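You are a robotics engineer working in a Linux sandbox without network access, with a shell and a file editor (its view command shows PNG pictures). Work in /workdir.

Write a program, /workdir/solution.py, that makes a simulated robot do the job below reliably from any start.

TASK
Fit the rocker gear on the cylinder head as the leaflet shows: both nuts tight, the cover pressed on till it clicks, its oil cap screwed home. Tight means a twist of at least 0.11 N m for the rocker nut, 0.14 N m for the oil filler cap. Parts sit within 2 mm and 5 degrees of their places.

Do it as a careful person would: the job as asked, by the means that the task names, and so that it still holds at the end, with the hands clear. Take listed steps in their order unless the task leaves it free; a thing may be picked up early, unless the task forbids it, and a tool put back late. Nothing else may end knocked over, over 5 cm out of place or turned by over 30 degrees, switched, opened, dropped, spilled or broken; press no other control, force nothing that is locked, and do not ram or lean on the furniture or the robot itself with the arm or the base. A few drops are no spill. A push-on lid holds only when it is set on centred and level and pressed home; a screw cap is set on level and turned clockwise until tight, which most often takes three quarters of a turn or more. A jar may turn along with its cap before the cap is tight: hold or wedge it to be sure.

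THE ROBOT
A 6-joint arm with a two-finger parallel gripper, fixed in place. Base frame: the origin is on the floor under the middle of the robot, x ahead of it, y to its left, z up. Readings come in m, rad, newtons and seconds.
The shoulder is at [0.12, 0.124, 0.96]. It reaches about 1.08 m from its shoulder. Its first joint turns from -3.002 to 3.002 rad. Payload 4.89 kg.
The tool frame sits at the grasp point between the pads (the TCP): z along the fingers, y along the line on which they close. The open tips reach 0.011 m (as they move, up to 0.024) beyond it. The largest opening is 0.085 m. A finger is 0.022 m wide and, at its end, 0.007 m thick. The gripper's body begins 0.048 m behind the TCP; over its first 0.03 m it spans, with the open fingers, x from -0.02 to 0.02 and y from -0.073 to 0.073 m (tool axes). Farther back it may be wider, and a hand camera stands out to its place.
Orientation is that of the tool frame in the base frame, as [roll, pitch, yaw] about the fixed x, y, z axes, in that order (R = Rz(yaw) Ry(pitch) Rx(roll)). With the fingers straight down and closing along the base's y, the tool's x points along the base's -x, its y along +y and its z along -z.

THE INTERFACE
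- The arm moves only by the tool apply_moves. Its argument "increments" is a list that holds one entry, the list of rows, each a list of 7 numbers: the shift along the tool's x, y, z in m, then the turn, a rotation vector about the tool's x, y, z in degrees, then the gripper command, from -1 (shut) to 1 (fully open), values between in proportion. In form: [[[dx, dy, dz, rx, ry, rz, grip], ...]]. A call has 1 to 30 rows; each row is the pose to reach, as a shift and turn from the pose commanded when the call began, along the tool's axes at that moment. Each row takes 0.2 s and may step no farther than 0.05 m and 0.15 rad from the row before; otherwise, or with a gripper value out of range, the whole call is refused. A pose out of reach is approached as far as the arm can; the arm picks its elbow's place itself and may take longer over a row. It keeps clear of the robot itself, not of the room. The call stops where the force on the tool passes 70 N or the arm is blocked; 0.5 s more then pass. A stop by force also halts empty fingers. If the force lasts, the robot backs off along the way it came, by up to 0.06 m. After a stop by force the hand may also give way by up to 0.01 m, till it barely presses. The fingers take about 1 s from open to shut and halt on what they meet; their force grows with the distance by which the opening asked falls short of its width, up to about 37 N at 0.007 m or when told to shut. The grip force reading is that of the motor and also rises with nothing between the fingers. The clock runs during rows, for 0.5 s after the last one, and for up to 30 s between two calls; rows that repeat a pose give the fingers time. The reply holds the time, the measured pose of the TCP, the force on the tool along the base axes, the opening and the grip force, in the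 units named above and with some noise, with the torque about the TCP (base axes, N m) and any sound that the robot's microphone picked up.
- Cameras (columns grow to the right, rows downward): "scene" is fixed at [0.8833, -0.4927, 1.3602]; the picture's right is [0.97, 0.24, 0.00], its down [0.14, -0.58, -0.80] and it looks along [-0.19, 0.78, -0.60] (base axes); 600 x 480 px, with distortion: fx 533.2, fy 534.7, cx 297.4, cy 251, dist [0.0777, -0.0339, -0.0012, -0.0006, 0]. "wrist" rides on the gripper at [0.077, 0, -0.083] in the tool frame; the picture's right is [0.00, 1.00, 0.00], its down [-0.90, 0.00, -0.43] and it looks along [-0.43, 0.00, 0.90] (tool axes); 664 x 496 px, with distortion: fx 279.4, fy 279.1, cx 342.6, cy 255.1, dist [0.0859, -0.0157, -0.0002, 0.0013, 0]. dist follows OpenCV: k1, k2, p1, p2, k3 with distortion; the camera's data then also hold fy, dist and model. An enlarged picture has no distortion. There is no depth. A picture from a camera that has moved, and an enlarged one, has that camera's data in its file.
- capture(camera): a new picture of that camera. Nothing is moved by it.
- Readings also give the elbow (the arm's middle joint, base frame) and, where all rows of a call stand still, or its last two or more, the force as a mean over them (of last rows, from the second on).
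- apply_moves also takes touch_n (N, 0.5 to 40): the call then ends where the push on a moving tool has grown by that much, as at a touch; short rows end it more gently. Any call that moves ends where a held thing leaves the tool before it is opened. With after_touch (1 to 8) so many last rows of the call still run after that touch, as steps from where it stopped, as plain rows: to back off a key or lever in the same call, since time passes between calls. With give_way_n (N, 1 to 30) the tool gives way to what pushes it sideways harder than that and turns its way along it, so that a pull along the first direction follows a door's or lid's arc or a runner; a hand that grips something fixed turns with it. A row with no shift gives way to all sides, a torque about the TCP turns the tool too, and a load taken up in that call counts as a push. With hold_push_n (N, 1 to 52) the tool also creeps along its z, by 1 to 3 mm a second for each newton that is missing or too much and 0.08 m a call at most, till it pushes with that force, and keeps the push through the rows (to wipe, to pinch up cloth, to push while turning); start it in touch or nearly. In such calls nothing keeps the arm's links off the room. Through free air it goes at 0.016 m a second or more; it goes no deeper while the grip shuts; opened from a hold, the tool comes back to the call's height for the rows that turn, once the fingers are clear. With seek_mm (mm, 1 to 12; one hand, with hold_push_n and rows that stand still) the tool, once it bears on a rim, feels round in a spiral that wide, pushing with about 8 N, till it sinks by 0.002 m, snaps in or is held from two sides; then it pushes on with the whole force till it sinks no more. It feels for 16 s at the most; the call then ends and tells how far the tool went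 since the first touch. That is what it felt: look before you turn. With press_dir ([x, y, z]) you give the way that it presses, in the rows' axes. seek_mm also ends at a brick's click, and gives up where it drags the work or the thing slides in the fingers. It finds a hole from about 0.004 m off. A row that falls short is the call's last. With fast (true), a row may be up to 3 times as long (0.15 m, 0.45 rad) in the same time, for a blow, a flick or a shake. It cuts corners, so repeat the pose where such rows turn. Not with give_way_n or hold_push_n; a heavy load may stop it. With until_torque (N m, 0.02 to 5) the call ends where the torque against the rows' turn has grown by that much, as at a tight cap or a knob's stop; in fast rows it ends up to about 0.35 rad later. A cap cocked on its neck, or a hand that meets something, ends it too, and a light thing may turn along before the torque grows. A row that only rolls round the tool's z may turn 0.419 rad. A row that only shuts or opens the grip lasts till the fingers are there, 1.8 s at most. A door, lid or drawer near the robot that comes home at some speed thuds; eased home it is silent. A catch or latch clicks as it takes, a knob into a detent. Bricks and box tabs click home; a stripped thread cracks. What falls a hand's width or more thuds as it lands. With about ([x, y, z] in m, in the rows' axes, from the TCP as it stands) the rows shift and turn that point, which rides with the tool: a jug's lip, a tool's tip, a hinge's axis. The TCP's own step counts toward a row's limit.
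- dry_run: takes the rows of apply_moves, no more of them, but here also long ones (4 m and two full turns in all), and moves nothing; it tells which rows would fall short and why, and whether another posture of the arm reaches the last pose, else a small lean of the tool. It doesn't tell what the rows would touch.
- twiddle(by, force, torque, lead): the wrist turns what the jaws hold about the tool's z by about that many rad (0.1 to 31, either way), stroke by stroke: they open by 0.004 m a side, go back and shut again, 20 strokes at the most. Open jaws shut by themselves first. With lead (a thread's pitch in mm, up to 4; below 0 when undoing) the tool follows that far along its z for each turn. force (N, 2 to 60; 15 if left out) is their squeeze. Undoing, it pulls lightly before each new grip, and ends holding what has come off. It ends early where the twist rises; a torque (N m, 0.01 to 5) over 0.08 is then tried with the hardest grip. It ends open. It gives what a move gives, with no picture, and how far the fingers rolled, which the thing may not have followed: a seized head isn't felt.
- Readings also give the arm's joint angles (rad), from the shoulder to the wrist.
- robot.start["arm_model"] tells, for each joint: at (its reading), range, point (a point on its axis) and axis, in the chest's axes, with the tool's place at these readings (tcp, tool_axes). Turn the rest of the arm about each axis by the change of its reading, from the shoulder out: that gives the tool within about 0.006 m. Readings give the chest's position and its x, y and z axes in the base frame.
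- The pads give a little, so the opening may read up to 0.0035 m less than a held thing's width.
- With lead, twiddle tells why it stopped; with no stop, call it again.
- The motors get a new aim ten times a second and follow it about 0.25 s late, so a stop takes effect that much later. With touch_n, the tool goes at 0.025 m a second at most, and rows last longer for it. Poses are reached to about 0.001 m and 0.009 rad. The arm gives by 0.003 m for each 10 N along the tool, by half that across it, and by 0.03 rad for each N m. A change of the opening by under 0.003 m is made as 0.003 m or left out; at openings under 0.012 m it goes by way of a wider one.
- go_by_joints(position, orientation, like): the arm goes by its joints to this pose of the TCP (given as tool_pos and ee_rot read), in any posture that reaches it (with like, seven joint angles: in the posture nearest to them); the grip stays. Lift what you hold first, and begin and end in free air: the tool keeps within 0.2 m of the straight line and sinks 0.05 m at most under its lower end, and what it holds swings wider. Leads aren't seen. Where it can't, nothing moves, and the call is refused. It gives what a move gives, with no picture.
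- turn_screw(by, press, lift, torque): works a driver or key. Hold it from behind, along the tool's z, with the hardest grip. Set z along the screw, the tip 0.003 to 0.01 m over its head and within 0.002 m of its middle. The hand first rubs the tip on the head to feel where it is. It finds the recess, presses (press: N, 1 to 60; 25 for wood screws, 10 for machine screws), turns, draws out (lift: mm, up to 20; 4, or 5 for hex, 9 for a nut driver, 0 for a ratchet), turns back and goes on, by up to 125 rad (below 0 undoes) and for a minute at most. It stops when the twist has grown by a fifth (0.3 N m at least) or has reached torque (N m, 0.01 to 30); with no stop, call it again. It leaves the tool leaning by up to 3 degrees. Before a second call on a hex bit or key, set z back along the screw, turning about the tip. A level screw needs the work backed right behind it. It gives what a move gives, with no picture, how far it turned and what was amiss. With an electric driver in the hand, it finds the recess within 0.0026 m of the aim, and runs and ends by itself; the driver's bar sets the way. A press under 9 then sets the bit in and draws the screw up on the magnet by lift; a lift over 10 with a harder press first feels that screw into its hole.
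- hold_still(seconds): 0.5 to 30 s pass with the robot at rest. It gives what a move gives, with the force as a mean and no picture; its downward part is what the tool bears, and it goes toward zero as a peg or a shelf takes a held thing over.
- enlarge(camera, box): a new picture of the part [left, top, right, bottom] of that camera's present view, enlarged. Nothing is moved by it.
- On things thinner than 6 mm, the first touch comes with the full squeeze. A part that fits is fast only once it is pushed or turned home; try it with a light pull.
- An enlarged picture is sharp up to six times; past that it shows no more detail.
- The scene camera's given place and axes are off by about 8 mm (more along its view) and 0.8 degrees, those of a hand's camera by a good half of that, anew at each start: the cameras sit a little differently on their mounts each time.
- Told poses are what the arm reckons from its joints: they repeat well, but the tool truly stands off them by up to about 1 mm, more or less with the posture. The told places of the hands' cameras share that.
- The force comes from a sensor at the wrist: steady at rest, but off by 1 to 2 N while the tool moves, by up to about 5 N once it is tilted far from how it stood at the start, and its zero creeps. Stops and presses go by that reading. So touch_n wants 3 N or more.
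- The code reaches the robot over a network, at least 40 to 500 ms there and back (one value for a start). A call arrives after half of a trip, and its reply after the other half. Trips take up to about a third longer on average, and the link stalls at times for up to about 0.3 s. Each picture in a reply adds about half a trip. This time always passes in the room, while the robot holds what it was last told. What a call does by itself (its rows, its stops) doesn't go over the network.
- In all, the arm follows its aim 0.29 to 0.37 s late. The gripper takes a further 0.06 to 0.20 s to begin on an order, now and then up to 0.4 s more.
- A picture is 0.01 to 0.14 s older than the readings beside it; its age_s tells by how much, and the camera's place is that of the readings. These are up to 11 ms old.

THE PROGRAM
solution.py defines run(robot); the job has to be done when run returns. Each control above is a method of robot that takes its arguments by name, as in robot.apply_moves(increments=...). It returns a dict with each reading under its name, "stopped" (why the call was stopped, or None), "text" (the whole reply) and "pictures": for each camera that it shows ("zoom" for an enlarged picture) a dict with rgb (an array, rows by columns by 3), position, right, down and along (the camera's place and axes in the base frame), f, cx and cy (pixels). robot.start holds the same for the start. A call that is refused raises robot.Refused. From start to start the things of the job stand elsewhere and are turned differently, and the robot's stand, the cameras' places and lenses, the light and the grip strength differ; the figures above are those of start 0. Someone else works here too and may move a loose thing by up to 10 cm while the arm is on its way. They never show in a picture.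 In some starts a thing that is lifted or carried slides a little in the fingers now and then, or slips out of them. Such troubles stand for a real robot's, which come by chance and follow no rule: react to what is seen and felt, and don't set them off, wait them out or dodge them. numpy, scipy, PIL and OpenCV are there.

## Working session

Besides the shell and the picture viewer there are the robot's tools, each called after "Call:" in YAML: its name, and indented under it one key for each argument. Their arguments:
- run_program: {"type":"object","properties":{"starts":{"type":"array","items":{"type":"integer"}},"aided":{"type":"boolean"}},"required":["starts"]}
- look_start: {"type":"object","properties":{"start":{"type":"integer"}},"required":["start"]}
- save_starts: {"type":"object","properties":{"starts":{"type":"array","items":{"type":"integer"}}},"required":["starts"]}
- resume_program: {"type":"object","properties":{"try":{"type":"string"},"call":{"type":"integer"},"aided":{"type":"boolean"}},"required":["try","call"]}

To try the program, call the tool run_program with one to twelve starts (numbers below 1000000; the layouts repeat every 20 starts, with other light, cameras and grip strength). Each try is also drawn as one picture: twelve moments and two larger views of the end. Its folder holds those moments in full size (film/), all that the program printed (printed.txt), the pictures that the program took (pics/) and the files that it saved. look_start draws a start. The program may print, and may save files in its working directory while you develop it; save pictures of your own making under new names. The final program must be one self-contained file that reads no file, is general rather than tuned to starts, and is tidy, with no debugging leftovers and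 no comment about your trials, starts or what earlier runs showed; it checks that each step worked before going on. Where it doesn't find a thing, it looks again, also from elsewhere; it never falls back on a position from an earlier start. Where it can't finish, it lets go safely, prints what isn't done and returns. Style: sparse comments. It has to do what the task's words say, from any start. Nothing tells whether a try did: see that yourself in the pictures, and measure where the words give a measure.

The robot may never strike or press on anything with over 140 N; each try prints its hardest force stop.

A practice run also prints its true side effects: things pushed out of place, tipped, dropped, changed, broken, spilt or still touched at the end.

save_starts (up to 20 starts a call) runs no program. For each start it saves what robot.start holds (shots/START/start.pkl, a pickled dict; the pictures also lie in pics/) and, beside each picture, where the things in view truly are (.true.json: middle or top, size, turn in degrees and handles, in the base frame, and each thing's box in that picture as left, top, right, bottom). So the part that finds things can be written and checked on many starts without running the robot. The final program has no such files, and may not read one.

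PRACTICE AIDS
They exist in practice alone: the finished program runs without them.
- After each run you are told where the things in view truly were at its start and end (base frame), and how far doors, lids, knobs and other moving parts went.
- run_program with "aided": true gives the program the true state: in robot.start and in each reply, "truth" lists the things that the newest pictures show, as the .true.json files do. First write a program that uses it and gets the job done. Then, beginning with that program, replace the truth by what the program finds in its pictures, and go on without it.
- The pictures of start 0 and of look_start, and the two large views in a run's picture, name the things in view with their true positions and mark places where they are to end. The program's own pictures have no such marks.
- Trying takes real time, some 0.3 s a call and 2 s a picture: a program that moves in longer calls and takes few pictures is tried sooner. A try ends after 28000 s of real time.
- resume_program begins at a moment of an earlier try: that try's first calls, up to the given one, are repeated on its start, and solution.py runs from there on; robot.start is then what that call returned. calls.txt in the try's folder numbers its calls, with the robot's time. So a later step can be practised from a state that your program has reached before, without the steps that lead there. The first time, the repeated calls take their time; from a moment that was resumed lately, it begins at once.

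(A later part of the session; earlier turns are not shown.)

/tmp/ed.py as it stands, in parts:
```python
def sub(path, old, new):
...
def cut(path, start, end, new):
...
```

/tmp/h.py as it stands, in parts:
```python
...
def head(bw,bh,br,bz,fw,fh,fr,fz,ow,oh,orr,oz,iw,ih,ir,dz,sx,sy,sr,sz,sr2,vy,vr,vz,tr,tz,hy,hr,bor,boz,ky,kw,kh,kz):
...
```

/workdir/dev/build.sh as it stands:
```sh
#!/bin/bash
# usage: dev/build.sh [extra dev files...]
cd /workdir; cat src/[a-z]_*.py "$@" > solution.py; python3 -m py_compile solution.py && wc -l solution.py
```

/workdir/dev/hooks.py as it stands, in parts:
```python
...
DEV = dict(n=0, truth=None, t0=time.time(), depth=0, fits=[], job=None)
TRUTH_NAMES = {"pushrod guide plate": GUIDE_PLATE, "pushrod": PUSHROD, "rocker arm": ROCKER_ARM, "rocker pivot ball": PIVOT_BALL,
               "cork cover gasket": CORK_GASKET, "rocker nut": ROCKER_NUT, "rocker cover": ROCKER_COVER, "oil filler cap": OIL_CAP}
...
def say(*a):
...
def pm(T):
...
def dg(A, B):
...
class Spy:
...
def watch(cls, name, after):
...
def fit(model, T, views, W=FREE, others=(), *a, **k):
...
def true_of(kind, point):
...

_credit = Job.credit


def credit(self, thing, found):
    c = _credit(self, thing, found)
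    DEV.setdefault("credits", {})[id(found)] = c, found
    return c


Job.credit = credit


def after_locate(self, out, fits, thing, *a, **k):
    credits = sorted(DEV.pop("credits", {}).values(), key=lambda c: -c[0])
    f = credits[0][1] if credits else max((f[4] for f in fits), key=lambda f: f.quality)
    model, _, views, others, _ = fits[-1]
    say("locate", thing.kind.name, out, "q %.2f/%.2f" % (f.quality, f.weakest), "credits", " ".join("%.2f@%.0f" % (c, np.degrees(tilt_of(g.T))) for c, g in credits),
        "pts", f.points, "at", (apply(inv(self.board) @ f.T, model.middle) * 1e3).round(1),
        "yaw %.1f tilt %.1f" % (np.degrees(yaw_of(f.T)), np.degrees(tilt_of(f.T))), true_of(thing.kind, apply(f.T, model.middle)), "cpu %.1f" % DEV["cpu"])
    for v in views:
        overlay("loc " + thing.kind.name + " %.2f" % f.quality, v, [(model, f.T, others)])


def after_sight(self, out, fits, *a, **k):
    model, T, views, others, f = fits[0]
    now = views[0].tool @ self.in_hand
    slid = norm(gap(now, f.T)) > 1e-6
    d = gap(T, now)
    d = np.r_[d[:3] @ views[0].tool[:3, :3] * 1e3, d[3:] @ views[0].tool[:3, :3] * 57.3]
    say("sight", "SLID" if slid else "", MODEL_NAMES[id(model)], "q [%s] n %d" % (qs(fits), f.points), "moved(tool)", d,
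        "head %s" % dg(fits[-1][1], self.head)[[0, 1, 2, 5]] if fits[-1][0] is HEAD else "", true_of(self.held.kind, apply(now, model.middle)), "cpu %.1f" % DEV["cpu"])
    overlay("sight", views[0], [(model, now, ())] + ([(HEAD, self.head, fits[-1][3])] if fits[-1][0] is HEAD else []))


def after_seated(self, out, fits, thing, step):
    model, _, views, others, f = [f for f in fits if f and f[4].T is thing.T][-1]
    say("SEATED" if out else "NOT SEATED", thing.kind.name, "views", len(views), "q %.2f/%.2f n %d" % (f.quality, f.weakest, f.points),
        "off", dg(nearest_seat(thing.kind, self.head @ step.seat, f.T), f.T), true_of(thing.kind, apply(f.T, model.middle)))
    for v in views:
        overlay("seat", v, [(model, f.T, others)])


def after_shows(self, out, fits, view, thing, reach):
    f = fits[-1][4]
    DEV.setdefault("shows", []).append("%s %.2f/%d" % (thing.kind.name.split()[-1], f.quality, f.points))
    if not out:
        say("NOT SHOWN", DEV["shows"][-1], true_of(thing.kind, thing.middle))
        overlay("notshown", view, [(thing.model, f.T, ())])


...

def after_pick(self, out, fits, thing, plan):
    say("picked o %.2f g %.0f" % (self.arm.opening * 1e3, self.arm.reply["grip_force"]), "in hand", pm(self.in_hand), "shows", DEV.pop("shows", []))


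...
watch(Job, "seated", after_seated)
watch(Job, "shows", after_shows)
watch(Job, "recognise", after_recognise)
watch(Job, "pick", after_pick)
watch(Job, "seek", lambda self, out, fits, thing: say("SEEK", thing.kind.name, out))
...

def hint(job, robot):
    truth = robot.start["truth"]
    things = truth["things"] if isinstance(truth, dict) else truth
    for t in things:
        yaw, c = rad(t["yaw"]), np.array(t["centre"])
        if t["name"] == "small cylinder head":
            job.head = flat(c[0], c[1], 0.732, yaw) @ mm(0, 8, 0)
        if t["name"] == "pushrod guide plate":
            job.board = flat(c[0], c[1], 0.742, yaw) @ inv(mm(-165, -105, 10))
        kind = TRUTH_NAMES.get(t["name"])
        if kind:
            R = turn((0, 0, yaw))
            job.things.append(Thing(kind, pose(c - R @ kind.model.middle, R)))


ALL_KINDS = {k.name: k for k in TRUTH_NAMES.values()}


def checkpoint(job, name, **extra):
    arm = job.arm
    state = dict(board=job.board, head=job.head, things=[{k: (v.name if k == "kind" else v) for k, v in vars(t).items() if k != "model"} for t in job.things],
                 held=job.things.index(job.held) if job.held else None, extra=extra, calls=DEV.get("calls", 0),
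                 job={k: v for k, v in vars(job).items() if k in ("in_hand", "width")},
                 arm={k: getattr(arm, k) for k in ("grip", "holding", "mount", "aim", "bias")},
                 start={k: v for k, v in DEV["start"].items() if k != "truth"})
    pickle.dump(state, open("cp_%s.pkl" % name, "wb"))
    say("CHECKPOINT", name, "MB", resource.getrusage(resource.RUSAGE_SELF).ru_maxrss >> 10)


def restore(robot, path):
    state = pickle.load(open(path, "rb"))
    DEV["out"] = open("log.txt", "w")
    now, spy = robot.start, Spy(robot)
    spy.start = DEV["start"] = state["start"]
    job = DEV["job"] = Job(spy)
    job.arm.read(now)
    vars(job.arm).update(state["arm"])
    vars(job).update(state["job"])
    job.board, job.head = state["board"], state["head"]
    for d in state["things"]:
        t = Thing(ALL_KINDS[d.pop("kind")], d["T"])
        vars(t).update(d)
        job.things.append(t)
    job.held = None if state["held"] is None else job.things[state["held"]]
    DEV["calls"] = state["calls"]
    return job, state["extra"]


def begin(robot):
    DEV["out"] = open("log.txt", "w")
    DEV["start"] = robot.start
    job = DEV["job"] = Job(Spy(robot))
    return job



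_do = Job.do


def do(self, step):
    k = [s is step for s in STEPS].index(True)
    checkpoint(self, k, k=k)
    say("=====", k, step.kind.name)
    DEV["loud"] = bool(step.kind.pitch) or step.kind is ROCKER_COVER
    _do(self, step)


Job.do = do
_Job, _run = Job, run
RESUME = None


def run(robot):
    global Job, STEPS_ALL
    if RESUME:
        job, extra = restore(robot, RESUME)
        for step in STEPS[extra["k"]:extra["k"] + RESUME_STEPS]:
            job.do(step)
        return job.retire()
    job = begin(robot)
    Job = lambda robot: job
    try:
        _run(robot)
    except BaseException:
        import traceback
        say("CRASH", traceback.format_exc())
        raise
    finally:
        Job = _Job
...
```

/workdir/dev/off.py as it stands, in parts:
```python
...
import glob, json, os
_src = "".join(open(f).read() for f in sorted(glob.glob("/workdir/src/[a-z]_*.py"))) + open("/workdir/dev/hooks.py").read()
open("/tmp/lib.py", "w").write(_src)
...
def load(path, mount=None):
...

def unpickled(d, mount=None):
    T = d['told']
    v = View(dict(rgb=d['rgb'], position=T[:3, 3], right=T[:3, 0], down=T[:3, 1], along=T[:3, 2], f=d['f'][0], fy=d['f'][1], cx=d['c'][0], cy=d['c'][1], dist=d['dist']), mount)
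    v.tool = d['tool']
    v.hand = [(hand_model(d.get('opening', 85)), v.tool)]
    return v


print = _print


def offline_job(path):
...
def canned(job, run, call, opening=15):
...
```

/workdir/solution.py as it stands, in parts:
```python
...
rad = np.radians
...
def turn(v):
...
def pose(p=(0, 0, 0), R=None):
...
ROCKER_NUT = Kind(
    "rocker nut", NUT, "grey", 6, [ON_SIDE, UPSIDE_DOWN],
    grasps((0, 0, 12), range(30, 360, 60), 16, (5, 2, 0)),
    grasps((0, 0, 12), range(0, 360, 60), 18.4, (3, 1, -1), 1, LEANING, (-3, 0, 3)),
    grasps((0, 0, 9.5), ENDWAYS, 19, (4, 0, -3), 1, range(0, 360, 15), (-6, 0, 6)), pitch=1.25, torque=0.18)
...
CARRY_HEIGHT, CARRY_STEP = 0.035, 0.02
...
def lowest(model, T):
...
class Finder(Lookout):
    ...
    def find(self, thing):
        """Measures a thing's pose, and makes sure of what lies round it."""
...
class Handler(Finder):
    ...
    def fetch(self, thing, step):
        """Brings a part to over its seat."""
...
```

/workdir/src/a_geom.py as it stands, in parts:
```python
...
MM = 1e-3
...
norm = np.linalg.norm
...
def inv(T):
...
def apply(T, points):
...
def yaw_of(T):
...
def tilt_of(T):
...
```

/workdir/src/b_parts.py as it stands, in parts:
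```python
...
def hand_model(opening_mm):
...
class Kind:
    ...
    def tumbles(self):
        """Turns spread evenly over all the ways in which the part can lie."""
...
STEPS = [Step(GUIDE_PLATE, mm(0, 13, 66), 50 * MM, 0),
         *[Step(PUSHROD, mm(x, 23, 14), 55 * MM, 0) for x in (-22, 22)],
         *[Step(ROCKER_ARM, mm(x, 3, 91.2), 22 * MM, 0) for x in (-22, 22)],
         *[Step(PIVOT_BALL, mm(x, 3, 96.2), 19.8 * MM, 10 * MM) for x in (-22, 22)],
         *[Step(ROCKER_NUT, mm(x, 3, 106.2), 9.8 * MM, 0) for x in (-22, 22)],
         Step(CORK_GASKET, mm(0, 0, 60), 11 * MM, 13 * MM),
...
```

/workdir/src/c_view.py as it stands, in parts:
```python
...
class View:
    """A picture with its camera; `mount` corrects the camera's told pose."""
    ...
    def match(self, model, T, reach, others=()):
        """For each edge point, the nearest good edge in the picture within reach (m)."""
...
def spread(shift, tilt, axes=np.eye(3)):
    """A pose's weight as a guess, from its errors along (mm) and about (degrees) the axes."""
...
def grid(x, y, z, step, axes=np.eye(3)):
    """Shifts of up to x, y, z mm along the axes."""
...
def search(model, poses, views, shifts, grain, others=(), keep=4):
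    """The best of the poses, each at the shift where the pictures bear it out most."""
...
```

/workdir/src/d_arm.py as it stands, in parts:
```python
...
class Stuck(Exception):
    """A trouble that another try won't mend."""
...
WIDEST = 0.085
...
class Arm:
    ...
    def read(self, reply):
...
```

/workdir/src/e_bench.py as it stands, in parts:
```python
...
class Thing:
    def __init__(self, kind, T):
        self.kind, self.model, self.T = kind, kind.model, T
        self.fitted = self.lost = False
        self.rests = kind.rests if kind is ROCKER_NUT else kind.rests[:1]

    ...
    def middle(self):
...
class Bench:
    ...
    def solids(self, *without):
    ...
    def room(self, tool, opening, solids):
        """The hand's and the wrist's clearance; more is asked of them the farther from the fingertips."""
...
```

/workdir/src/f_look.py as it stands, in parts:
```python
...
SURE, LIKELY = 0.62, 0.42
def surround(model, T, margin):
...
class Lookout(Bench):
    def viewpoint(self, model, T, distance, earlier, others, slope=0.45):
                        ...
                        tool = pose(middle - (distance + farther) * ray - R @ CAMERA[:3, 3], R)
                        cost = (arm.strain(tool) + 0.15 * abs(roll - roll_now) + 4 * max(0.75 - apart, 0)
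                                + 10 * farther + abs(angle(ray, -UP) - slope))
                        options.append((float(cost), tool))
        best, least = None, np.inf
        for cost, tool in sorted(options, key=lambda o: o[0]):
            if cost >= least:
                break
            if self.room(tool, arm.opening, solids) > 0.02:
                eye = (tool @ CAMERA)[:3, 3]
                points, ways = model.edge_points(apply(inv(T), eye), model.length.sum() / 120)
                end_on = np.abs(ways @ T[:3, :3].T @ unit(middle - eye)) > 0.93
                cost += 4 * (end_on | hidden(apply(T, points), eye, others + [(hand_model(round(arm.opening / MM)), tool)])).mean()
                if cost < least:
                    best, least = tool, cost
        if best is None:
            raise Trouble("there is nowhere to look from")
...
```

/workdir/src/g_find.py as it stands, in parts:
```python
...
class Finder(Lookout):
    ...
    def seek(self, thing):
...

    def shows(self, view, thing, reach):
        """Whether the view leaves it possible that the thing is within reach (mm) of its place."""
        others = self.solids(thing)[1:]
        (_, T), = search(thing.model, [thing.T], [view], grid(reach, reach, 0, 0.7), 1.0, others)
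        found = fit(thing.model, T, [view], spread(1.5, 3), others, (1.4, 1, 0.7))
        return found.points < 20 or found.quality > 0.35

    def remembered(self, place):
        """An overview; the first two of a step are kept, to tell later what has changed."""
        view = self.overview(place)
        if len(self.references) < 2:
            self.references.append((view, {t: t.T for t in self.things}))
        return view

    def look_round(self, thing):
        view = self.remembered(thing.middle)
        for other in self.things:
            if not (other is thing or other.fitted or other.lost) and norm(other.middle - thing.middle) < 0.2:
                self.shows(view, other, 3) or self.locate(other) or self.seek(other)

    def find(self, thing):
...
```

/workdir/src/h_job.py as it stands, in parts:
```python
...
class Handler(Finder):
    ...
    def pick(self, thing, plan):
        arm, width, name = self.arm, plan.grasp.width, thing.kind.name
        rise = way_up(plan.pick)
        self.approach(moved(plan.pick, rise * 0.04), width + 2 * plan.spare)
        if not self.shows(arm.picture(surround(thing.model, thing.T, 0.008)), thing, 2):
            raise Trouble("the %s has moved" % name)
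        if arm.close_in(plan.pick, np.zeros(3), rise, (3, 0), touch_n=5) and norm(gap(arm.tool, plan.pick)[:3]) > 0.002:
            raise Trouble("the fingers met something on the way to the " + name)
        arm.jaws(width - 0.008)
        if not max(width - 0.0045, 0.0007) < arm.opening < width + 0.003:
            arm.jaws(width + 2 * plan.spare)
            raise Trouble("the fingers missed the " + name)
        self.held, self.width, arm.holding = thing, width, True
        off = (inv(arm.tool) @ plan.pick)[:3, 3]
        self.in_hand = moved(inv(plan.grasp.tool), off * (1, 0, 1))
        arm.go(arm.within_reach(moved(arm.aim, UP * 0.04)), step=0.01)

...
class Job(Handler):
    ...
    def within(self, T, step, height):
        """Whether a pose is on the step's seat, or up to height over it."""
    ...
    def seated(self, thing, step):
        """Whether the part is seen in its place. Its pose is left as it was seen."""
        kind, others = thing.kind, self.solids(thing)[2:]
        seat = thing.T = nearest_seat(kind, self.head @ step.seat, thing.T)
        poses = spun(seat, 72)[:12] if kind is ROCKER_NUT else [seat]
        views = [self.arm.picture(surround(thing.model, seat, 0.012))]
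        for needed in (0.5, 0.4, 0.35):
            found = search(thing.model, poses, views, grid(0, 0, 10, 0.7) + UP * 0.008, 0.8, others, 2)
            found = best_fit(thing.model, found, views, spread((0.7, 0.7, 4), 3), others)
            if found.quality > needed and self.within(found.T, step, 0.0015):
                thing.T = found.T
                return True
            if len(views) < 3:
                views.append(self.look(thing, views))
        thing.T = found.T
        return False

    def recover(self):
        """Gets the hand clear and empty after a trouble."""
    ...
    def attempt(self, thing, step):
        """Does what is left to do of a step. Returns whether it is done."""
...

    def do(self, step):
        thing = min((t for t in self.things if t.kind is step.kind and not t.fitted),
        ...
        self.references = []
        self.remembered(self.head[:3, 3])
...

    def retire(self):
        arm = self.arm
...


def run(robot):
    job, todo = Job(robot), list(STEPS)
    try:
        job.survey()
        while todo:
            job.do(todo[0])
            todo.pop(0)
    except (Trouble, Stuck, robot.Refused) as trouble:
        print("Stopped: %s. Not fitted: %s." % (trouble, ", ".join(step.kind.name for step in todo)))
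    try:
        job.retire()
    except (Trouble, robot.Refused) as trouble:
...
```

```bash
cd /workdir; python3 - <<'E'
exec(open('/tmp/ed.py').read())
sub('src/f_look.py','if self.room(tool, arm.opening, solids) > 0.02:','if min(self.room(tool, opening, solids) for opening in (0, WIDEST)) > 0.018:')
sub('src/e_bench.py','''        self.fitted = self.lost = False
''','''        self.step, self.lost = None, False
''')
cut('src/g_find.py','    def shows(','    def remembered','''    def glance(self, view, thing, reach):
        """The thing's pose in the view, within about reach (mm) of its place; None if it is plainly not there."""
        others = self.solids(thing)[1:]
        (_, T), = search(thing.model, [thing.T], [view], grid(reach, reach, 0, 0.7), 1.0, others)
        found = fit(thing.model, T, [view], spread(1.5, 3), others, (1.4, 1, 0.7))
        return thing.T if found.points < 20 else found.T if found.quality > 0.35 else None

''')
sub('src/g_find.py','''            if not (other is thing or other.fitted or other.lost) and norm(other.middle - thing.middle) < 0.2:
                self.shows(view, other, 3) or self.locate(other) or self.seek(other)
''','''            near = not (other is thing or other.step or other.lost) and norm(other.middle - thing.middle) < 0.2
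            if near and self.glance(view, other, 3) is None and not self.locate(other):
                self.seek(other)
''')
sub('src/h_job.py','''        if not self.shows(arm.picture(surround(thing.model, thing.T, 0.008)), thing, 2):''','''        if self.glance(arm.picture(surround(thing.model, thing.T, 0.008)), thing, 2) is None:''')
sub('src/h_job.py','for needed in (0.5, 0.4, 0.35):','for needed in (0.6, 0.55, 0.5):')
cut('src/h_job.py','    def do(self','    def retire','''    def disturbed(self, thing):
        """Looks the head over. Returns whether a fitted part has left its place, and so is to do again."""
        view = self.remembered(self.head[:3, 3])
        if norm((thing.middle - self.head[:3, 3])[:2]) < 0.06 + thing.model.radius and not self.idle(thing):
            return False
        for other in self.things:
            if other.step:
                T = self.glance(view, other, 1)
                if (T is None or not self.within(T, other.step, 0.003)) and not self.seated(other, other.step):
                    print("the %s has left its place" % other.kind.name)
                    other.step = None
                    return True
        return False

    def left(self):
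        return [step for step in STEPS if not any(thing.step is step for thing in self.things)]

    def do(self, step):
        thing = min((t for t in self.things if t.kind is step.kind and not t.step),
                    key=lambda t: t.lost + norm(t.middle - self.head[:3, 3]))
        self.references, shaken = [], False
        for _ in range(8):
            try:
                if shaken:
                    self.recover()
                shaken = False
                if self.disturbed(thing):
                    return
                if self.attempt(thing, step):
                    thing.step = step
                    return
            except (Trouble, self.arm.robot.Refused) as trouble:
                print("%s; trying again" % trouble)
                shaken = True
        raise Stuck("the %s can't be brought to its place" % step.kind.name)

    def work(self):
        self.survey()
        for _ in range(len(STEPS) + 6):
            self.do(self.left()[0])
            if not self.left():
                return
        raise Stuck("parts keep leaving their places")

''')
sub('src/h_job.py','''        if norm((thing.middle - self.head[:3, 3])[:2]) < 0.06 + thing.model.radius and not self.idle(thing):
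''','''        if thing.middle[2] > self.head[2, 3] + 0.055:
''')
cut('src/h_job.py','def run(robot)',None,'''def run(robot):
    job = Job(robot)
    try:
        job.work()
    except Exception as trouble:
        print("Stopped: %s. Not fitted: %s." % (trouble, ", ".join(step.kind.name for step in job.left())))
    try:
        job.retire()
    except (Trouble, robot.Refused) as trouble:
        print("The hand couldn't be cleared: %s." % trouble)
''')

# ---- hooks
cut('dev/hooks.py','_credit = Job.credit','def after_sight','''_credit = Job.credit


def credit(self, thing, found, views):
    c = _credit(self, thing, found, views)
    DEV.setdefault("credits", []).append((c, found, len(views)))
    return c


Job.credit = credit


def packed(v):
    return dict(rgb=np.asarray(v.rgb, np.uint8), told=v.told, f=v.f, c=v.c, dist=v.dist, tool=v.tool, framed=v.framed, opening=getattr(v, "opening", 85))


def snapshot(job):
    return dict(board=job.board, head=job.head, mount=job.arm.mount, held=job.things.index(job.held) if job.held else None,
                things=[dict(kind=t.kind.name, T=t.T, lost=t.lost, step=None if t.step is None else [s is t.step for s in STEPS].index(True),
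                             all_rests=t.rests is t.kind.rests) for t in job.things])


def truths(kind):
    things = DEV["truth"] or []
    things = things["things"] if isinstance(things, dict) else things
    return [t for t in things if TRUTH_NAMES.get(t["name"]) is kind]


def dump(tag, **what):
    if not DEV.get("offline"):
        pickle.dump(what, open("d%04d_%s.pkl" % (DEV.get("calls", 0), tag), "wb"))


_picture, _locate, _by_change = Arm.picture, Job.locate, Job.by_change


def picture(self, *a, **k):
    view = _picture(self, *a, **k)
    view.opening = round(self.opening / MM)
    DEV["pics"] = DEV.get("pics", [])[-3:] + [packed(view)]
    return view


def locate(self, thing, guesses=(), needed=SURE):
    DEV["pics"], DEV["credits"], state = [], [], snapshot(self)
    out = _locate(self, thing, guesses, needed)
    if DEV.get("dropped") is thing or len(DEV["pics"]) > 2 or DEV.get("dump_all"):
        dump("loc", state=state, index=self.things.index(thing), guesses=guesses, needed=needed, views=DEV["pics"], truth=truths(thing.kind), out=out, T=thing.T)
    return out


def by_change(self, thing, before, had):
    state = snapshot(self)
    out = _by_change(self, thing, before, had)
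    dump("chg", state=state, index=self.things.index(thing), had=had, views=[packed(before), DEV["pics"][-1]] if DEV.get("pics") else [], truth=truths(thing.kind))
    return out


Arm.picture, Job.locate, Job.by_change = picture, locate, by_change


def after_locate(self, out, fits, thing, *a, **k):
    credits = DEV.pop("credits", [])
    most = max(c[2] for c in credits)
    credits = sorted((c for c in credits if c[2] == most), key=lambda c: -c[0])
    f = credits[0][1]
    model, _, views, others, _ = fits[-1]
    say("locate", thing.kind.name, out, "q %.2f/%.2f" % (f.quality, f.weakest), "credits", " ".join("%.2f@%.0f" % (c, np.degrees(tilt_of(g.T))) for c, g, _ in credits[:4]),
        "views", most, "at", (apply(inv(self.board) @ f.T, model.middle) * 1e3).round(1),
        "yaw %.1f tilt %.1f" % (np.degrees(yaw_of(f.T)), np.degrees(tilt_of(f.T))), true_of(thing.kind, apply(f.T, model.middle)), "cpu %.1f" % DEV["cpu"])
    for v in views:
        overlay("loc " + thing.kind.name + " %.2f" % f.quality, v, [(model, f.T, others)])


''')
cut('dev/hooks.py','def after_shows','def after_pick','''def after_glance(self, out, fits, view, thing, reach):
    f = fits[-1][4]
    if out is None or thing.step and not self.within(out, thing.step, 0.003):
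        say("NOT SHOWN" if out is None else "LOOKS OFF", "%s %.2f/%d" % (thing.kind.name, f.quality, f.points), dg(thing.T, f.T), true_of(thing.kind, thing.middle))
        overlay("notshown", view, [(thing.model, f.T, ())])


def after_found(tag):
    def after(self, out, fits, thing, *a):
        out = sorted(out, key=lambda f: -f[0])
        if self.head is not None and thing in self.things or out and out[0][0] > 0.85:
            say(tag, thing.kind.name, " ".join("%.2f" % a for a, _ in out[:6]), out and pm(inv(self.board) @ out[0][1][0]),
                out and true_of(thing.kind, apply(out[0][1][0], thing.model.middle)), "cpu %.1f" % DEV["cpu"])
    return after


''')
sub('dev/hooks.py',''', "shows", DEV.pop("shows", []))''',''')''')
sub('dev/hooks.py','''watch(Job, "shows", after_shows)
watch(Job, "recognise", after_recognise)
''','''watch(Job, "glance", after_glance)
watch(Job, "by_colour", after_found("by_colour"))
watch(Job, "by_change", after_found("by_change"))
watch(Job, "nudge_gasket", lambda self, out, fits, thing: say("NUDGED"))
''')
cut('dev/hooks.py','def hint(','ALL_KINDS','')
cut('dev/hooks.py','def checkpoint(','def begin(','''def checkpoint(job, name, **extra):
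    arm = job.arm
    state = dict(snapshot(job), extra=extra, calls=DEV.get("calls", 0),
                 job={k: v for k, v in vars(job).items() if k in ("in_hand", "width")},
                 arm={k: getattr(arm, k) for k in ("grip", "holding", "mount", "aim", "bias")},
                 start={k: v for k, v in DEV["start"].items() if k != "truth"})
    pickle.dump(state, open("cp_%s.pkl" % name, "wb"))
    say("CHECKPOINT", name, "MB", resource.getrusage(resource.RUSAGE_SELF).ru_maxrss >> 10)


def fill(job, state):
    job.board, job.head, job.things = state["board"], state["head"], []
    for d in state["things"]:
        t = Thing(ALL_KINDS[d["kind"]], d["T"])
        t.lost = d["lost"]
        if d.get("fitted"):
            t.step = min((s for s in STEPS if s.kind is t.kind), key=lambda s: norm((job.head @ s.seat - t.T)[:3, 3]))
        if d.get("step") is not None:
            t.step = STEPS[d["step"]]
        if d.get("all_rests"):
            t.rests = t.kind.rests
        job.things.append(t)
    job.held = None if state["held"] is None else job.things[state["held"]]


def restore(robot, path):
    state = pickle.load(open(path, "rb"))
    DEV["out"] = open("log.txt", "w")
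    now, spy = robot.start, Spy(robot)
    spy.start = DEV["start"] = state["start"]
    job = DEV["job"] = Job(spy)
    job.arm.read(now)
    vars(job.arm).update(state["arm"])
    vars(job).update(state["job"])
    fill(job, state)
    DEV["calls"] = state["calls"]
    return job, state["extra"]


''')
sub('dev/hooks.py','''    _do(self, step)


Job.do = do''','''    try:
        _do(self, step)
    except (Trouble, Stuck):
        raise
    except Exception:
        import traceback
        say("CRASH", traceback.format_exc())
        raise


Job.do = do
_survey = Job.survey


def survey(self):
    try:
        _survey(self)
    except Exception:
        import traceback
        say("CRASH", traceback.format_exc())
        raise


Job.survey = survey''')
cut('dev/off.py','def unpickled','print = _print','''def unpickled(d, mount=None):
    T = d['told']
    v = View(dict(rgb=d['rgb'], position=T[:3, 3], right=T[:3, 0], down=T[:3, 1], along=T[:3, 2], f=d['f'][0], fy=d['f'][1], cx=d['c'][0], cy=d['c'][1], dist=d['dist']), mount)
    v.tool, v.framed = d['tool'], d.get('framed')
    v.hand = [(hand_model(d.get('opening', 85)), v.tool)]
    return v


DEV["offline"] = True
overlay = lambda *a: None
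''')
E
cat > /tmp/x.py <<'E'
exec(open('dev/off.py').read())
import re
print({k.name:len(k.tumbles()) for k in ALL_KINDS.values()})
# replay normal locates of run 014 with canned views
for s in (54,57):
    run='014_start%d'%s
    L=open('runs/%s/log.txt'%run).read().split('\n'); cp=None
    for i,l in enumerate(L):
        m=re.match(r'\[(\d+) .*CHECKPOINT (\d+)',l)
        if m: cp=int(m[2])
        m=re.match(r'\[(\d+) \d+s\] locate (.*?) True.* at \[(.*?)\].*true-est \[(.*?)\]',l)
        if m and cp is not None and m[2]==STEPS[cp].kind.name and cp in (0,1,3,5,7,8,9,10,11):
            job=offline_job('runs/%s/cp_%d.pkl'%(run,cp)); c=int(m[1])
            true=apply(job.board,np.array(m[3].split(),float)*MM)+np.array(m[4].split(),float)*MM
            thing=min((t for t in job.things if t.kind.name==m[2]),key=lambda t:norm(t.middle-true))
            vs=[canned(job,run,k,25) for k in (c-2,c,c)]
            job.look=lambda *a,**k: vs.pop(0)
            DEV['truth']=[dict(name=[n for n,k in TRUTH_NAMES.items() if k is thing.kind][0],centre=true,yaw=0,tilt=0)]
            job.locate(thing)
E
python3 /tmp/x.py 2>&1 | cut -c1-200
```

```text
{'guide plate': 1280, 'pushrod': 275, 'rocker arm': 2560, 'pivot ball': 128, 'gasket': 740, 'rocker nut': 512, 'rocker cover': 1280, 'oil cap': 128}
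[23 0s] locate guide plate True q 0.79/0.77 credits 0.78@0 0.78@0 0.08@7 0.05@3 views 2 at [-164.7 -105.4   20.1] yaw 0.1 tilt 0.0 true-est [ 0.1  0.1 -0.4] yaw 0 tilt 0 cpu 1.1
[49 0s] locate pushrod True q 0.85/0.80 credits 0.83@0 0.83@0 0.16@2 views 2 at [-244.7 -105.4   40.4] yaw -0.7 tilt 0.0 true-est [0.1 0.1 0.3] yaw 0 tilt 0 cpu 0.3
[49 0s] locate pushrod True q 0.91/0.92 credits 0.91@0 0.91@0 0.91@0 views 2 at [-244.8 -105.4   40.5] yaw -1.2 tilt 0.0 true-est [0.2 0.1 0.2] yaw 0 tilt 0 cpu 0.3
[117 0s] locate rocker arm True q 0.74/0.72 credits 0.73@0 0.73@0 0.73@0 0.38@0 views 2 at [-13.4 117.    8. ] yaw 59.0 tilt 0.0 true-est [ 0.6 -0.   0.7] yaw 0 tilt 0 cpu 2.0
[169 0s] locate pivot ball True q 0.89/0.84 credits 0.87@0 0.87@0 0.47@8 views 2 at [149.9 -19.7  13.2] yaw 2.3 tilt 0.0 true-est [ 0.4 -0.1  0.4] yaw 0 tilt 0 cpu 0.4
[223 0s] locate rocker nut True q 0.87/0.86 credits 0.87@0 0.87@0 0.87@0 0.86@0 views 2 at [106.   48.3   9.7] yaw 44.4 tilt 0.0 true-est [ 0.2 -0.2 -0.1] yaw 0 tilt 0 cpu 1.9
[255 0s] locate rocker nut True q 0.86/0.82 credits 0.84@0 0.84@0 0.84@0 0.84@0 views 2 at [240.1 -12.8   9.7] yaw 46.6 tilt 0.0 true-est [ 0.2  0.1 -0.1] yaw 0 tilt 0 cpu 1.8
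[287 0s] locate gasket True q 0.87/0.79 credits 0.84@0 0.84@0 0.30@0 -0.01@0 views 2 at [-225.1   44.8   11.7] yaw 0.1 tilt 0.0 true-est [ 0.3 -0.   0.1] yaw 0 tilt 0 cpu 1.2
[313 0s] locate rocker cover True q 0.85/0.80 credits 0.83@9 0.83@9 0.83@9 0.56@8 views 2 at [386.6 -10.4  39.1] yaw 169.4 tilt 9.1 true-est [ 0.7 -0.2  0.4] yaw 0 tilt 0 cpu 1.6
[349 0s] locate oil cap True q 0.72/0.67 credits 0.70@2 0.70@2 0.64@0 0.15@26 views 2 at [-307.5 -163.2    8.5] yaw -4.5 tilt 1.7 true-est [-0.  -0.2  0.3] yaw 0 tilt 0 cpu 0.7
[23 0s] locate guide plate True q 0.83/0.76 credits 0.80@0 0.80@0 0.16@0 0.07@8 views 2 at [-165.7 -104.9   20.1] yaw -89.7 tilt 0.0 true-est [ 0.4  0.4 -0.8] yaw 0 tilt 0 cpu 1.5
[49 0s] locate pushrod True q 0.79/0.65 credits 0.73@0 0.55@0 0.54@0 views 2 at [-245.8 -104.3   39.7] yaw -95.3 tilt 0.0 true-est [0.  0.3 0.5] yaw 0 tilt 0 cpu 0.4
[101 0s] locate rocker arm True q 0.84/0.82 credits 0.83@7 0.83@7 0.83@7 0.60@8 views 2 at [ 204.7 -163.1    7. ] yaw 63.0 tilt 6.9 true-est [ 0.6 -0.1  0.3] yaw 0 tilt 0 cpu 4.2
[186 0s] locate pivot ball True q 0.88/0.88 credits 0.88@0 0.88@0 0.30@6 views 2 at [149.4 -20.7  13.5] yaw -89.1 tilt 0.0 true-est [ 0.4  0.2 -0.2] yaw 0 tilt 0 cpu 0.5
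[238 0s] locate rocker nut True q 0.90/0.90 credits 0.90@0 0.90@0 0.90@0 0.90@0 views 2 at [216.6  57.   10.1] yaw 21.5 tilt 0.0 true-est [ 0.5  0.3 -0.8] yaw 0 tilt 0 cpu 1.8
[270 0s] locate rocker nut True q 0.86/0.81 credits 0.84@90 0.84@90 0.84@90 0.84@90 views 2 at [ 376.4 -176.2   -3.6] yaw -29.2 tilt 90.0 true-est [ 0.3  0.6 -0.1] yaw 0 tilt 0 cpu 7.1
[270 0s] locate rocker nut False q 0.00/0.00 credits -0.70@90 -7.17@14 -7.17@14 -7.19@8 views 3 at [ 376.3 -176.2   -3.6] yaw -29.0 tilt 90.0 true-est [56.3 76.5 13. ] yaw 0 tilt 0 cpu 2.5
[321 0s] locate gasket True q 0.86/0.77 credits 0.82@0 0.82@0 0.37@0 0.30@0 views 2 at [-225.3   44.9   11.6] yaw -89.7 tilt 0.0 true-est [ 0.7  0.4 -0.4] yaw 0 tilt 0 cpu 0.9
[347 0s] locate rocker cover True q 0.76/0.66 credits 0.72@0 0.72@0 0.71@0 0.38@0 views 2 at [ 104.7 -102.7   42.2] yaw 1.1 tilt 0.0 true-est [ 0.5 -0.2  0.1] yaw 0 tilt 0 cpu 1.3
[385 0s] locate oil cap True q 0.70/0.66 credits 0.69@3 0.62@0 0.60@0 views 2 at [ -48.8 -128.1    8.4] yaw -3.8 tilt 2.5 true-est [ 0.3  0.4 -0.1] yaw 0 tilt 0 cpu 0.4
```

```bash
cd /workdir; cat > dev/t_drop.py <<'E'


# ================================================================ dev: deliberate drops
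import random
RNG = random.Random(int(time.time() * 1e6) % 1000003)
_carry, _do2, _pick, _insert, _hang = Job.carry, Job.do, Job.pick, Job.insert, Job.hang_gasket
DROP_WHERE = ["lift", "carry"]
DROPS_PER_STEP, STEP_CAP, DROP_KINDS = 1, 520, list(ALL_KINDS.values())


def meddle(name, f, kw):
    job = DEV["job"]
    if name != "apply_moves" or DEV.get("drop_in") is None or not job.arm.holding:
        return f(**kw)
    rows = kw["increments"][0]
    k = DEV["drop_in"]
    if k >= len(rows):
        DEV["drop_in"] -= len(rows)
        return f(**kw)
    DEV["drop_in"] = None
    DEV["drops"].pop(0)
    rows = [r[:6] + [r[6] if i < k else min(r[6] + 0.3, 1.0)] for i, r in enumerate(rows[:k + 3])]
    S = pose(rows[max(k - 1, 0)][:3], turn(rad(rows[max(k - 1, 0)][3:6])))
    T = inv(job.board) @ job.arm.aim @ S @ job.in_hand
    r = dict(f(increments=[rows]))
    r["stopped"] = r["stopped"] or "the held thing left the tool"
    DEV["dropped"] = job.held
    say("DROP", job.held.kind.name, "at", (apply(T, job.held.model.middle) * 1e3).round(), "height %.0f" % (lowest(job.held.model, T) * 1e3), "step", DEV["where"],
        "from head %.0f" % (norm((inv(job.head) @ job.board @ T)[:2, 3]) * 1e3))
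    return r


def armed(where, rows):
    if DEV.get("drops") and DEV["drops"][0] == where:
        DEV["drop_in"], DEV["where"] = rows, where


def pick(self, thing, plan):
    armed("lift", RNG.choice([1, 2, 3, 4]))
    try:
        _pick(self, thing, plan)
    finally:
        DEV["drop_in"] = None


def carry(self, goal):
    far = norm((goal - self.arm.aim)[:2, 3])
    if norm((goal @ self.in_hand - self.head)[:2, 3]) < 0.06:
        armed("carry", int(RNG.random() * max(far - 0.12, 0.02) / CARRY_STEP))
        armed("near", int(max(far - RNG.uniform(0.02, 0.1), 0) / CARRY_STEP) + 3)
    try:
        _carry(self, goal)
    finally:
        DEV["drop_in"] = None


def over(plain):
    def wrapped(self, step):
        armed("over", RNG.choice([0, 0, 2, 4]))
        armed("near", 0)
        try:
            return plain(self, step)
        finally:
            DEV["drop_in"] = None
    return wrapped


def do2(self, step):
    DEV["drops"] = [RNG.choice(DROP_WHERE) for _ in range(DROPS_PER_STEP)] if step.kind in DROP_KINDS else []
    DEV["meddle"], t0 = meddle, self.arm.reply["time"]
    DEV["cap"] = min(t0 + STEP_CAP + 200 * (step.kind is ROCKER_NUT), RUN_CAP)
    _do2(self, step)
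    say("RESULT ok", step.kind.name, "%.0f s" % (self.arm.reply["time"] - t0))


Job.carry, Job.do, Job.pick, Job.insert, Job.hang_gasket = carry, do2, pick, over(_insert), over(_hang)
RUN_CAP = 3200
E
cat > dev/t_board.py <<'E'


# ================================================================ dev: drops on the board only, nothing is fitted
def work(self):
    self.survey()
    first = [1, 5, 9, 2, 6]
    rest = [0, 3, 7, 10, 11]
    RNG.shuffle(first), RNG.shuffle(rest)
    used = []
    for k in first + rest:
        step, t0 = STEPS[k], self.arm.reply["time"]
        if t0 > 1700:
            break
        thing = min((t for t in self.things if t.kind is step.kind and t not in used), key=lambda t: t.lost + norm(t.middle - self.head[:3, 3]))
        used.append(thing)
        checkpoint(self, k, k=k)
        say("=====", k, step.kind.name)
        DEV.update(drops=[RNG.choice(DROP_WHERE), "carry"], meddle=meddle, cap=t0 + 480, dropped=None)
        self.references, shaken, result = [], False, "failed"
        try:
            self.remembered(self.head[:3, 3])
            for _ in range(6):
                try:
                    if shaken:
                        self.recover()
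                    shaken = False
                    self.find(thing)
                    self.fetch(thing, step)
                    result = "ok"
                    break
                except Trouble as trouble:
                    print("%s; trying again" % trouble)
                    shaken = True
        except Stuck as e:
            result = "failed: %s" % e
        DEV.update(cap=1e9, drops=[])
        say("RESULT", result, step.kind.name, "%.0f s" % (self.arm.reply["time"] - t0))
        try:
            if self.held or shaken:
                self.recover()
        except Trouble as trouble:
            print("%s; at the end" % trouble)
            self.recover()


Job.work = work
E
dev/build.sh dev/hooks.py dev/t_drop.py dev/t_board.py; python3 -m pyflakes solution.py 2>/dev/null | head
```

```text
2297 solution.py
```

Call:
run_program:
  starts: [60,62,63,65,75]
  aided: true

```text
start 60: the program ran to its end; ended at 1728 s after 585 calls; force stops 0; side effects: none; picture: runs/015_start60/film.png
truly, at the start (base frame, m): small cylinder head middle [0.701, 0.305, 0.79], turned -45.0 degrees; pushrod guide plate middle [0.506, 0.343, 0.751], turned -45.0 degrees; pushrod middle [0.41, 0.438, 0.772], turned -45.0 degrees; rocker arm middle [0.875, -0.051, 0.736], turned 10.0 degrees; rocker pivot ball middle [0.788, 0.18, 0.745], turned -45.0 degrees; pushrod middle [0.449, 0.4, 0.772], turned -45.0 degrees; rocker arm middle [0.781, 0.395, 0.74], turned 53.0 degrees; rocker pivot ball middle [0.831, 0.138, 0.745], turned -45.0 degrees; cork cover gasket middle [0.569, 0.491, 0.743], turned -45.0 degrees; rocker nut middle [0.833, 0.182, 0.741], turned 59.0 degrees; rocker nut middle [0.957, 0.238, 0.741], turned 14.0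 degrees; rocker cover middle [0.965, 0.108, 0.774], turned 27.0 degrees; oil filler cap middle [0.614, 0.2, 0.74], turned -159.0 degrees
truly, at the end (base frame, m): small cylinder head middle [0.701, 0.305, 0.79], turned -45.0 degrees; pushrod guide plate middle [0.507, 0.342, 0.751], turned -47.0 degrees; pushrod middle [0.624, 0.466, 0.736], turned -72.0 degrees; rocker arm middle [0.875, -0.052, 0.736], turned 10.0 degrees; rocker pivot ball middle [0.781, 0.243, 0.737], turned -38.0 degrees; pushrod middle [0.683, 0.144, 0.772], turned -158.0 degrees; rocker arm middle [0.781, 0.395, 0.74], turned 53.0 degrees; rocker pivot ball middle [0.819, 0.175, 0.737], turned -174.0 degrees; cork cover gasket middle [0.568, 0.49, 0.743], turned -45.0 degrees; rocker nut middle [0.833, 0.183, 0.741], turned 59.0 degrees; rocker nut middle [0.957, 0.238, 0.741], turned 14.0 degrees; rocker cover middle [0.965, 0.108, 0.774], turned 27.0 degrees; oil filler cap middle [0.614, 0.2, 0.74], turned -159.0 degrees; cylinder head board middle [0.696, 0.301, 0.741], turned -45.0 degrees
the part left the fingers; trying again
the pushrod has moved; trying again
the part left the fingers; trying again
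the part left the fingers; trying again
the part left the fingers; trying again
the part left the fingers; trying again
the part left the fingers; trying again
the fingers missed the gasket; trying again
the fingers missed the gasket; trying again
the fingers missed the gasket; trying again
the fingers missed the gasket; trying again
the fingers missed the gasket; trying again
the fingers missed the gasket; trying again
the part left the fingers; trying again
the part left the fingers; trying again
the part left the fingers; trying again
there is no way to grip the pivot ball; trying again
the part left the fingers; trying again
there is no way to grip the pivot ball; trying again

start 62: the program ran to its end; ended at 1102 s after 320 calls; force stops 0; side effects: none; picture: runs/015_start62/film.png
truly, at the start (base frame, m): small cylinder head middle [0.645, 0.142, 0.79], turned -116.0 degrees; pushrod guide plate middle [0.506, 0.272, 0.751], turned -45.0 degrees; pushrod middle [0.41, 0.368, 0.772], turned -45.0 degrees; rocker arm middle [0.669, 0.343, 0.74], turned 4.0 degrees; rocker pivot ball middle [0.788, 0.11, 0.745], turned -45.0 degrees; pushrod middle [0.449, 0.329, 0.772], turned -45.0 degrees; rocker arm middle [0.83, -0.067, 0.74], turned -158.0 degrees; rocker pivot ball middle [0.831, 0.067, 0.745], turned -45.0 degrees; cork cover gasket middle [0.569, 0.421, 0.743], turned -45.0 degrees; rocker nut middle [0.943, 0.044, 0.741], turned 70.0 degrees; rocker nut middle [0.782, -0.128, 0.728], turned -47.0 degrees; rocker cover middle [0.909, 0.138, 0.774], turned -45.0 degrees; oil filler cap middle [0.812, 0.231, 0.74], turned -164.0 degrees
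truly, at the end (base frame, m): small cylinder head middle [0.645, 0.142, 0.79], turned -116.0 degrees; pushrod guide plate middle [0.506, 0.272, 0.751], turned -45.0 degrees; pushrod middle [0.41, 0.368, 0.772], turned -45.0 degrees; rocker arm middle [0.669, 0.343, 0.74], turned 4.0 degrees; rocker pivot ball middle [0.723, 0.258, 0.737], turned -19.0 degrees; pushrod middle [0.449, 0.329, 0.772], turned -70.0 degrees; rocker arm middle [0.83, -0.067, 0.74], turned -158.0 degrees; rocker pivot ball middle [0.737, 0.003, 0.739], turned -121.0 degrees; cork cover gasket middle [0.569, 0.421, 0.743], turned -45.0 degrees; rocker nut middle [0.943, 0.044, 0.741], turned 70.0 degrees; rocker nut middle [0.782, -0.128, 0.728], turned -47.0 degrees; rocker cover middle [0.909, 0.138, 0.774], turned -45.0 degrees; oil filler cap middle [0.812, 0.231, 0.74], turned -164.0 degrees
the part left the fingers; trying again
the part left the fingers; trying again
the part left the fingers; trying again
the part left the fingers; trying again
there is no way to grip the pivot ball; trying again
the part left the fingers; trying again
there is no way to grip the pivot ball; trying again
the part left the fingers; trying again
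the part left the fingers; trying again
the arm was stopped: out of reach; trying again
the arm was stopped: out of reach; trying again
the arm was stopped: out of reach; trying again
the arm was stopped: out of reach; trying again
the arm was stopped: out of reach; at the end
Stopped: the arm was stopped: out of reach. Not fitted: guide plate, pushrod, pushrod, rocker arm, rocker arm, pivot ball, pivot ball, rocker nut, rocker nut, gasket, rocker cover, oil cap.
The hand couldn't be cleared: the arm was stopped: out of reach.

start 63: the program ran to its end; ended at 704 s after 228 calls; force stops 0; side effects: none; picture: runs/015_start63/film.png
truly, at the start (base frame, m): small cylinder head middle [0.632, 0.178, 0.79], turned 130.0 degrees; pushrod guide plate middle [0.47, 0.166, 0.751], turned -45.0 degrees; pushrod middle [0.375, 0.262, 0.772], turned -45.0 degrees; rocker arm middle [0.83, 0.121, 0.74], turned -164.0 degrees; rocker pivot ball middle [0.753, 0.004, 0.745], turned -45.0 degrees; pushrod middle [0.414, 0.223, 0.772], turned -45.0 degrees; rocker arm middle [0.796, 0.042, 0.74], turned 47.0 degrees; rocker pivot ball middle [0.795, -0.039, 0.745], turned -45.0 degrees; cork cover gasket middle [0.534, 0.315, 0.743], turned -45.0 degrees; rocker nut middle [0.753, -0.18, 0.741], turned -21.0 degrees; rocker nut middle [0.74, 0.042, 0.741], turned 58.0 degrees; rocker cover middle [0.876, -0.214, 0.771], turned -163.0 degrees; oil filler cap middle [0.53, 0.035, 0.74], turned -56.0 degrees; cylinder head board middle [0.661, 0.124, 0.741], turned -45.0 degrees
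truly, at the end (base frame, m): small cylinder head middle [0.632, 0.178, 0.79], turned 130.0 degrees; pushrod guide plate middle [0.47, 0.166, 0.752], turned -45.0 degrees; pushrod middle [0.432, 0.21, 0.76], turned -164.0 degrees; rocker arm middle [0.83, 0.121, 0.74], turned -164.0 degrees; rocker pivot ball middle [0.753, 0.004, 0.745], turned -45.0 degrees; pushrod middle [0.688, 0.095, 0.772], turned -57.0 degrees; rocker arm middle [0.796, 0.042, 0.74], turned 47.0 degrees; rocker pivot ball middle [0.795, -0.039, 0.745], turned -45.0 degrees; cork cover gasket middle [0.534, 0.315, 0.743], turned -45.0 degrees; rocker nut middle [0.753, -0.18, 0.741], turned -21.0 degrees; rocker nut middle [0.74, 0.042, 0.741], turned 58.0 degrees; rocker cover middle [0.876, -0.214, 0.771], turned -163.0 degrees; oil filler cap middle [0.53, 0.035, 0.74], turned -56.0 degrees; cylinder head board middle [0.661, 0.124, 0.741], turned -45.0 degrees
the part left the fingers; trying again
the arm was stopped: out of reach; trying again
there is no way to grip the pushrod; trying again
the part left the fingers; trying again
the part left the fingers; trying again
the part left the fingers; trying again
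the arm was stopped: out of reach; trying again
the arm was stopped: out of reach; trying again
the arm was stopped: out of reach; trying again
the arm was stopped: out of reach; trying again
the arm was stopped: out of reach; at the end
Stopped: the arm was stopped: out of reach. Not fitted: guide plate, pushrod, pushrod, rocker arm, rocker arm, pivot ball, pivot ball, rocker nut, rocker nut, gasket, rocker cover, oil cap.

start 65: the program ran to its end; ended at 1996 s after 679 calls; force stops 1, the hardest at 70 N; side effects: none; picture: runs/015_start65/film.png
truly, at the start (base frame, m): small cylinder head middle [0.78, 0.285, 0.79], turned 177.0 degrees; pushrod guide plate middle [0.576, 0.272, 0.751], turned -45.0 degrees; pushrod middle [0.481, 0.368, 0.772], turned -45.0 degrees; rocker arm middle [0.658, 0.176, 0.74], turned -120.0 degrees; rocker pivot ball middle [0.859, 0.11, 0.745], turned -45.0 degrees; pushrod middle [0.52, 0.329, 0.772], turned -45.0 degrees; rocker arm middle [0.881, -0.096, 0.74], turned 160.0 degrees; rocker pivot ball middle [0.902, 0.067, 0.745], turned -45.0 degrees; cork cover gasket middle [0.64, 0.421, 0.743], turned -45.0 degrees; rocker nut middle [0.634, 0.139, 0.741], turned -14.0 degrees; rocker nut middle [0.742, 0.035, 0.741], turned -73.0 degrees; rocker cover middle [1.043, 0.046, 0.774], turned -26.0 degrees; oil filler cap middle [0.675, 0.509, 0.74], turned 120.0 degrees
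truly, at the end (base frame, m): small cylinder head middle [0.78, 0.285, 0.79], turned 177.0 degrees; pushrod guide plate middle [0.576, 0.272, 0.751], turned -45.0 degrees; pushrod middle [0.824, 0.003, 0.772], turned -60.0 degrees; rocker arm middle [0.658, 0.176, 0.74], turned -120.0 degrees; rocker pivot ball middle [0.671, 0.272, 0.737], turned -10.0 degrees; pushrod middle [0.896, 0.272, 0.772], turned -82.0 degrees; rocker arm middle [0.881, -0.096, 0.74], turned 160.0 degrees; rocker pivot ball middle [0.767, 0.144, 0.737], turned 3.0 degrees; rocker nut middle [0.796, 0.087, 0.741], turned -123.0 degrees; rocker nut middle [0.742, 0.035, 0.741], turned -73.0 degrees; rocker cover middle [0.988, 0.094, 0.774], turned -1.0 degrees; cylinder head board middle [0.767, 0.23, 0.741], turned -45.0 degrees; cylinder head leaflet middle [1.033, 0.422, 0.853], turned -55.0 degrees
the part left the fingers; trying again
the part left the fingers; trying again
the part left the fingers; trying again
the part left the fingers; trying again
the part left the fingers; trying again
the part left the fingers; trying again
the part left the fingers; trying again
the part left the fingers; trying again
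the part left the fingers; trying again
the fingers missed the gasket; trying again
the fingers missed the gasket; trying again
the fingers missed the gasket; trying again
the arm was stopped: stopped in row 1: the force on the tool passed its limit at 70 N (the readings are from after the stop); the commanded pose is now the measured one; trying again
the arm was stopped: stopped in row 3: the held thing left the tool; the commanded pose is now the measured one; trying again
the arm was stopped: stopped in row 3: the held thing left the tool; the commanded pose is now the measured one; at the end
the part left the fingers; trying again
the part left the fingers; trying again
the part left the fingers; trying again
the part left the fingers; trying again

start 75: the program ran to its end; ended at 1611 s after 570 calls; force stops 0; side effects: none; picture: runs/015_start75/film.png
truly, at the start (base frame, m): small cylinder head middle [0.269, -0.665, 0.79], turned -135.0 degrees; pushrod guide plate middle [0.308, -0.47, 0.751], turned -135.0 degrees; pushrod middle [0.403, -0.375, 0.772], turned -135.0 degrees; rocker arm middle [0.208, -0.521, 0.74], turned 94.0 degrees; rocker pivot ball middle [0.145, -0.753, 0.745], turned -135.0 degrees; pushrod middle [0.364, -0.414, 0.772], turned -135.0 degrees; rocker arm middle [0.032, -0.644, 0.736], turned -99.0 degrees; rocker pivot ball middle [0.103, -0.795, 0.745], turned -135.0 degrees; cork cover gasket middle [0.456, -0.534, 0.743], turned -135.0 degrees; rocker nut middle [-0.005, -0.835, 0.741], turned -81.0 degrees; rocker nut middle [0.334, -0.749, 0.741], turned 160.0 degrees; rocker cover middle [0.182, -0.841, 0.774], turned -162.0 degrees; oil filler cap middle [0.429, -0.301, 0.738], turned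 -66.0 degrees; cylinder head board middle [0.265, -0.661, 0.741], turned -135.0 degrees
truly, at the end (base frame, m): small cylinder head middle [0.269, -0.665, 0.79], turned -135.0 degrees; pushrod guide plate middle [0.308, -0.47, 0.751], turned -135.0 degrees; pushrod middle [0.403, -0.374, 0.772], turned -126.0 degrees; rocker arm middle [0.208, -0.521, 0.74], turned 94.0 degrees; rocker pivot ball middle [0.01, -0.747, 0.737], turned -135.0 degrees; pushrod middle [0.066, -0.888, 0.772], turned -180.0 degrees; rocker arm middle [0.032, -0.644, 0.736], turned -99.0 degrees; rocker pivot ball middle [0.143, -0.622, 0.739], turned 144.0 degrees; cork cover gasket middle [0.455, -0.532, 0.743], turned -134.0 degrees; rocker nut middle [-0.005, -0.835, 0.741], turned -81.0 degrees; rocker nut middle [0.334, -0.749, 0.741], turned 160.0 degrees; rocker cover middle [0.183, -0.843, 0.774], turned -162.0 degrees; oil filler cap middle [0.429, -0.301, 0.738], turned -67.0 degrees; cylinder head board middle [0.265, -0.661, 0.741], turned -135.0 degrees
the part left the fingers; trying again
the part left the fingers; trying again
the part left the fingers; trying again
the fingers missed the pivot ball; trying again
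the arm was stopped: stopped in row 1: the held thing left the tool; the commanded pose is now the measured one; trying again
the part left the fingers; trying again
the fingers met something on the way to the gasket; trying again
the fingers missed the gasket; trying again
the fingers missed the gasket; trying again
the fingers missed the gasket; trying again
the fingers missed the gasket; trying again
the part left the fingers; trying again
the part left the fingers; trying again
the part left the fingers; trying again
the part left the fingers; trying again
the part left the fingers; trying again
the arm was stopped: out of reach; trying again
the arm was stopped: out of reach; trying again
the arm was stopped: out of reach; trying again
the arm was stopped: out of reach; trying again
the arm was stopped: out of reach; at the end
Stopped: the arm was stopped: out of reach. Not fitted: guide plate, pushrod, pushrod, rocker arm, rocker arm, pivot ball, pivot ball, rocker nut, rocker nut, gasket, rocker cover, oil cap.
```

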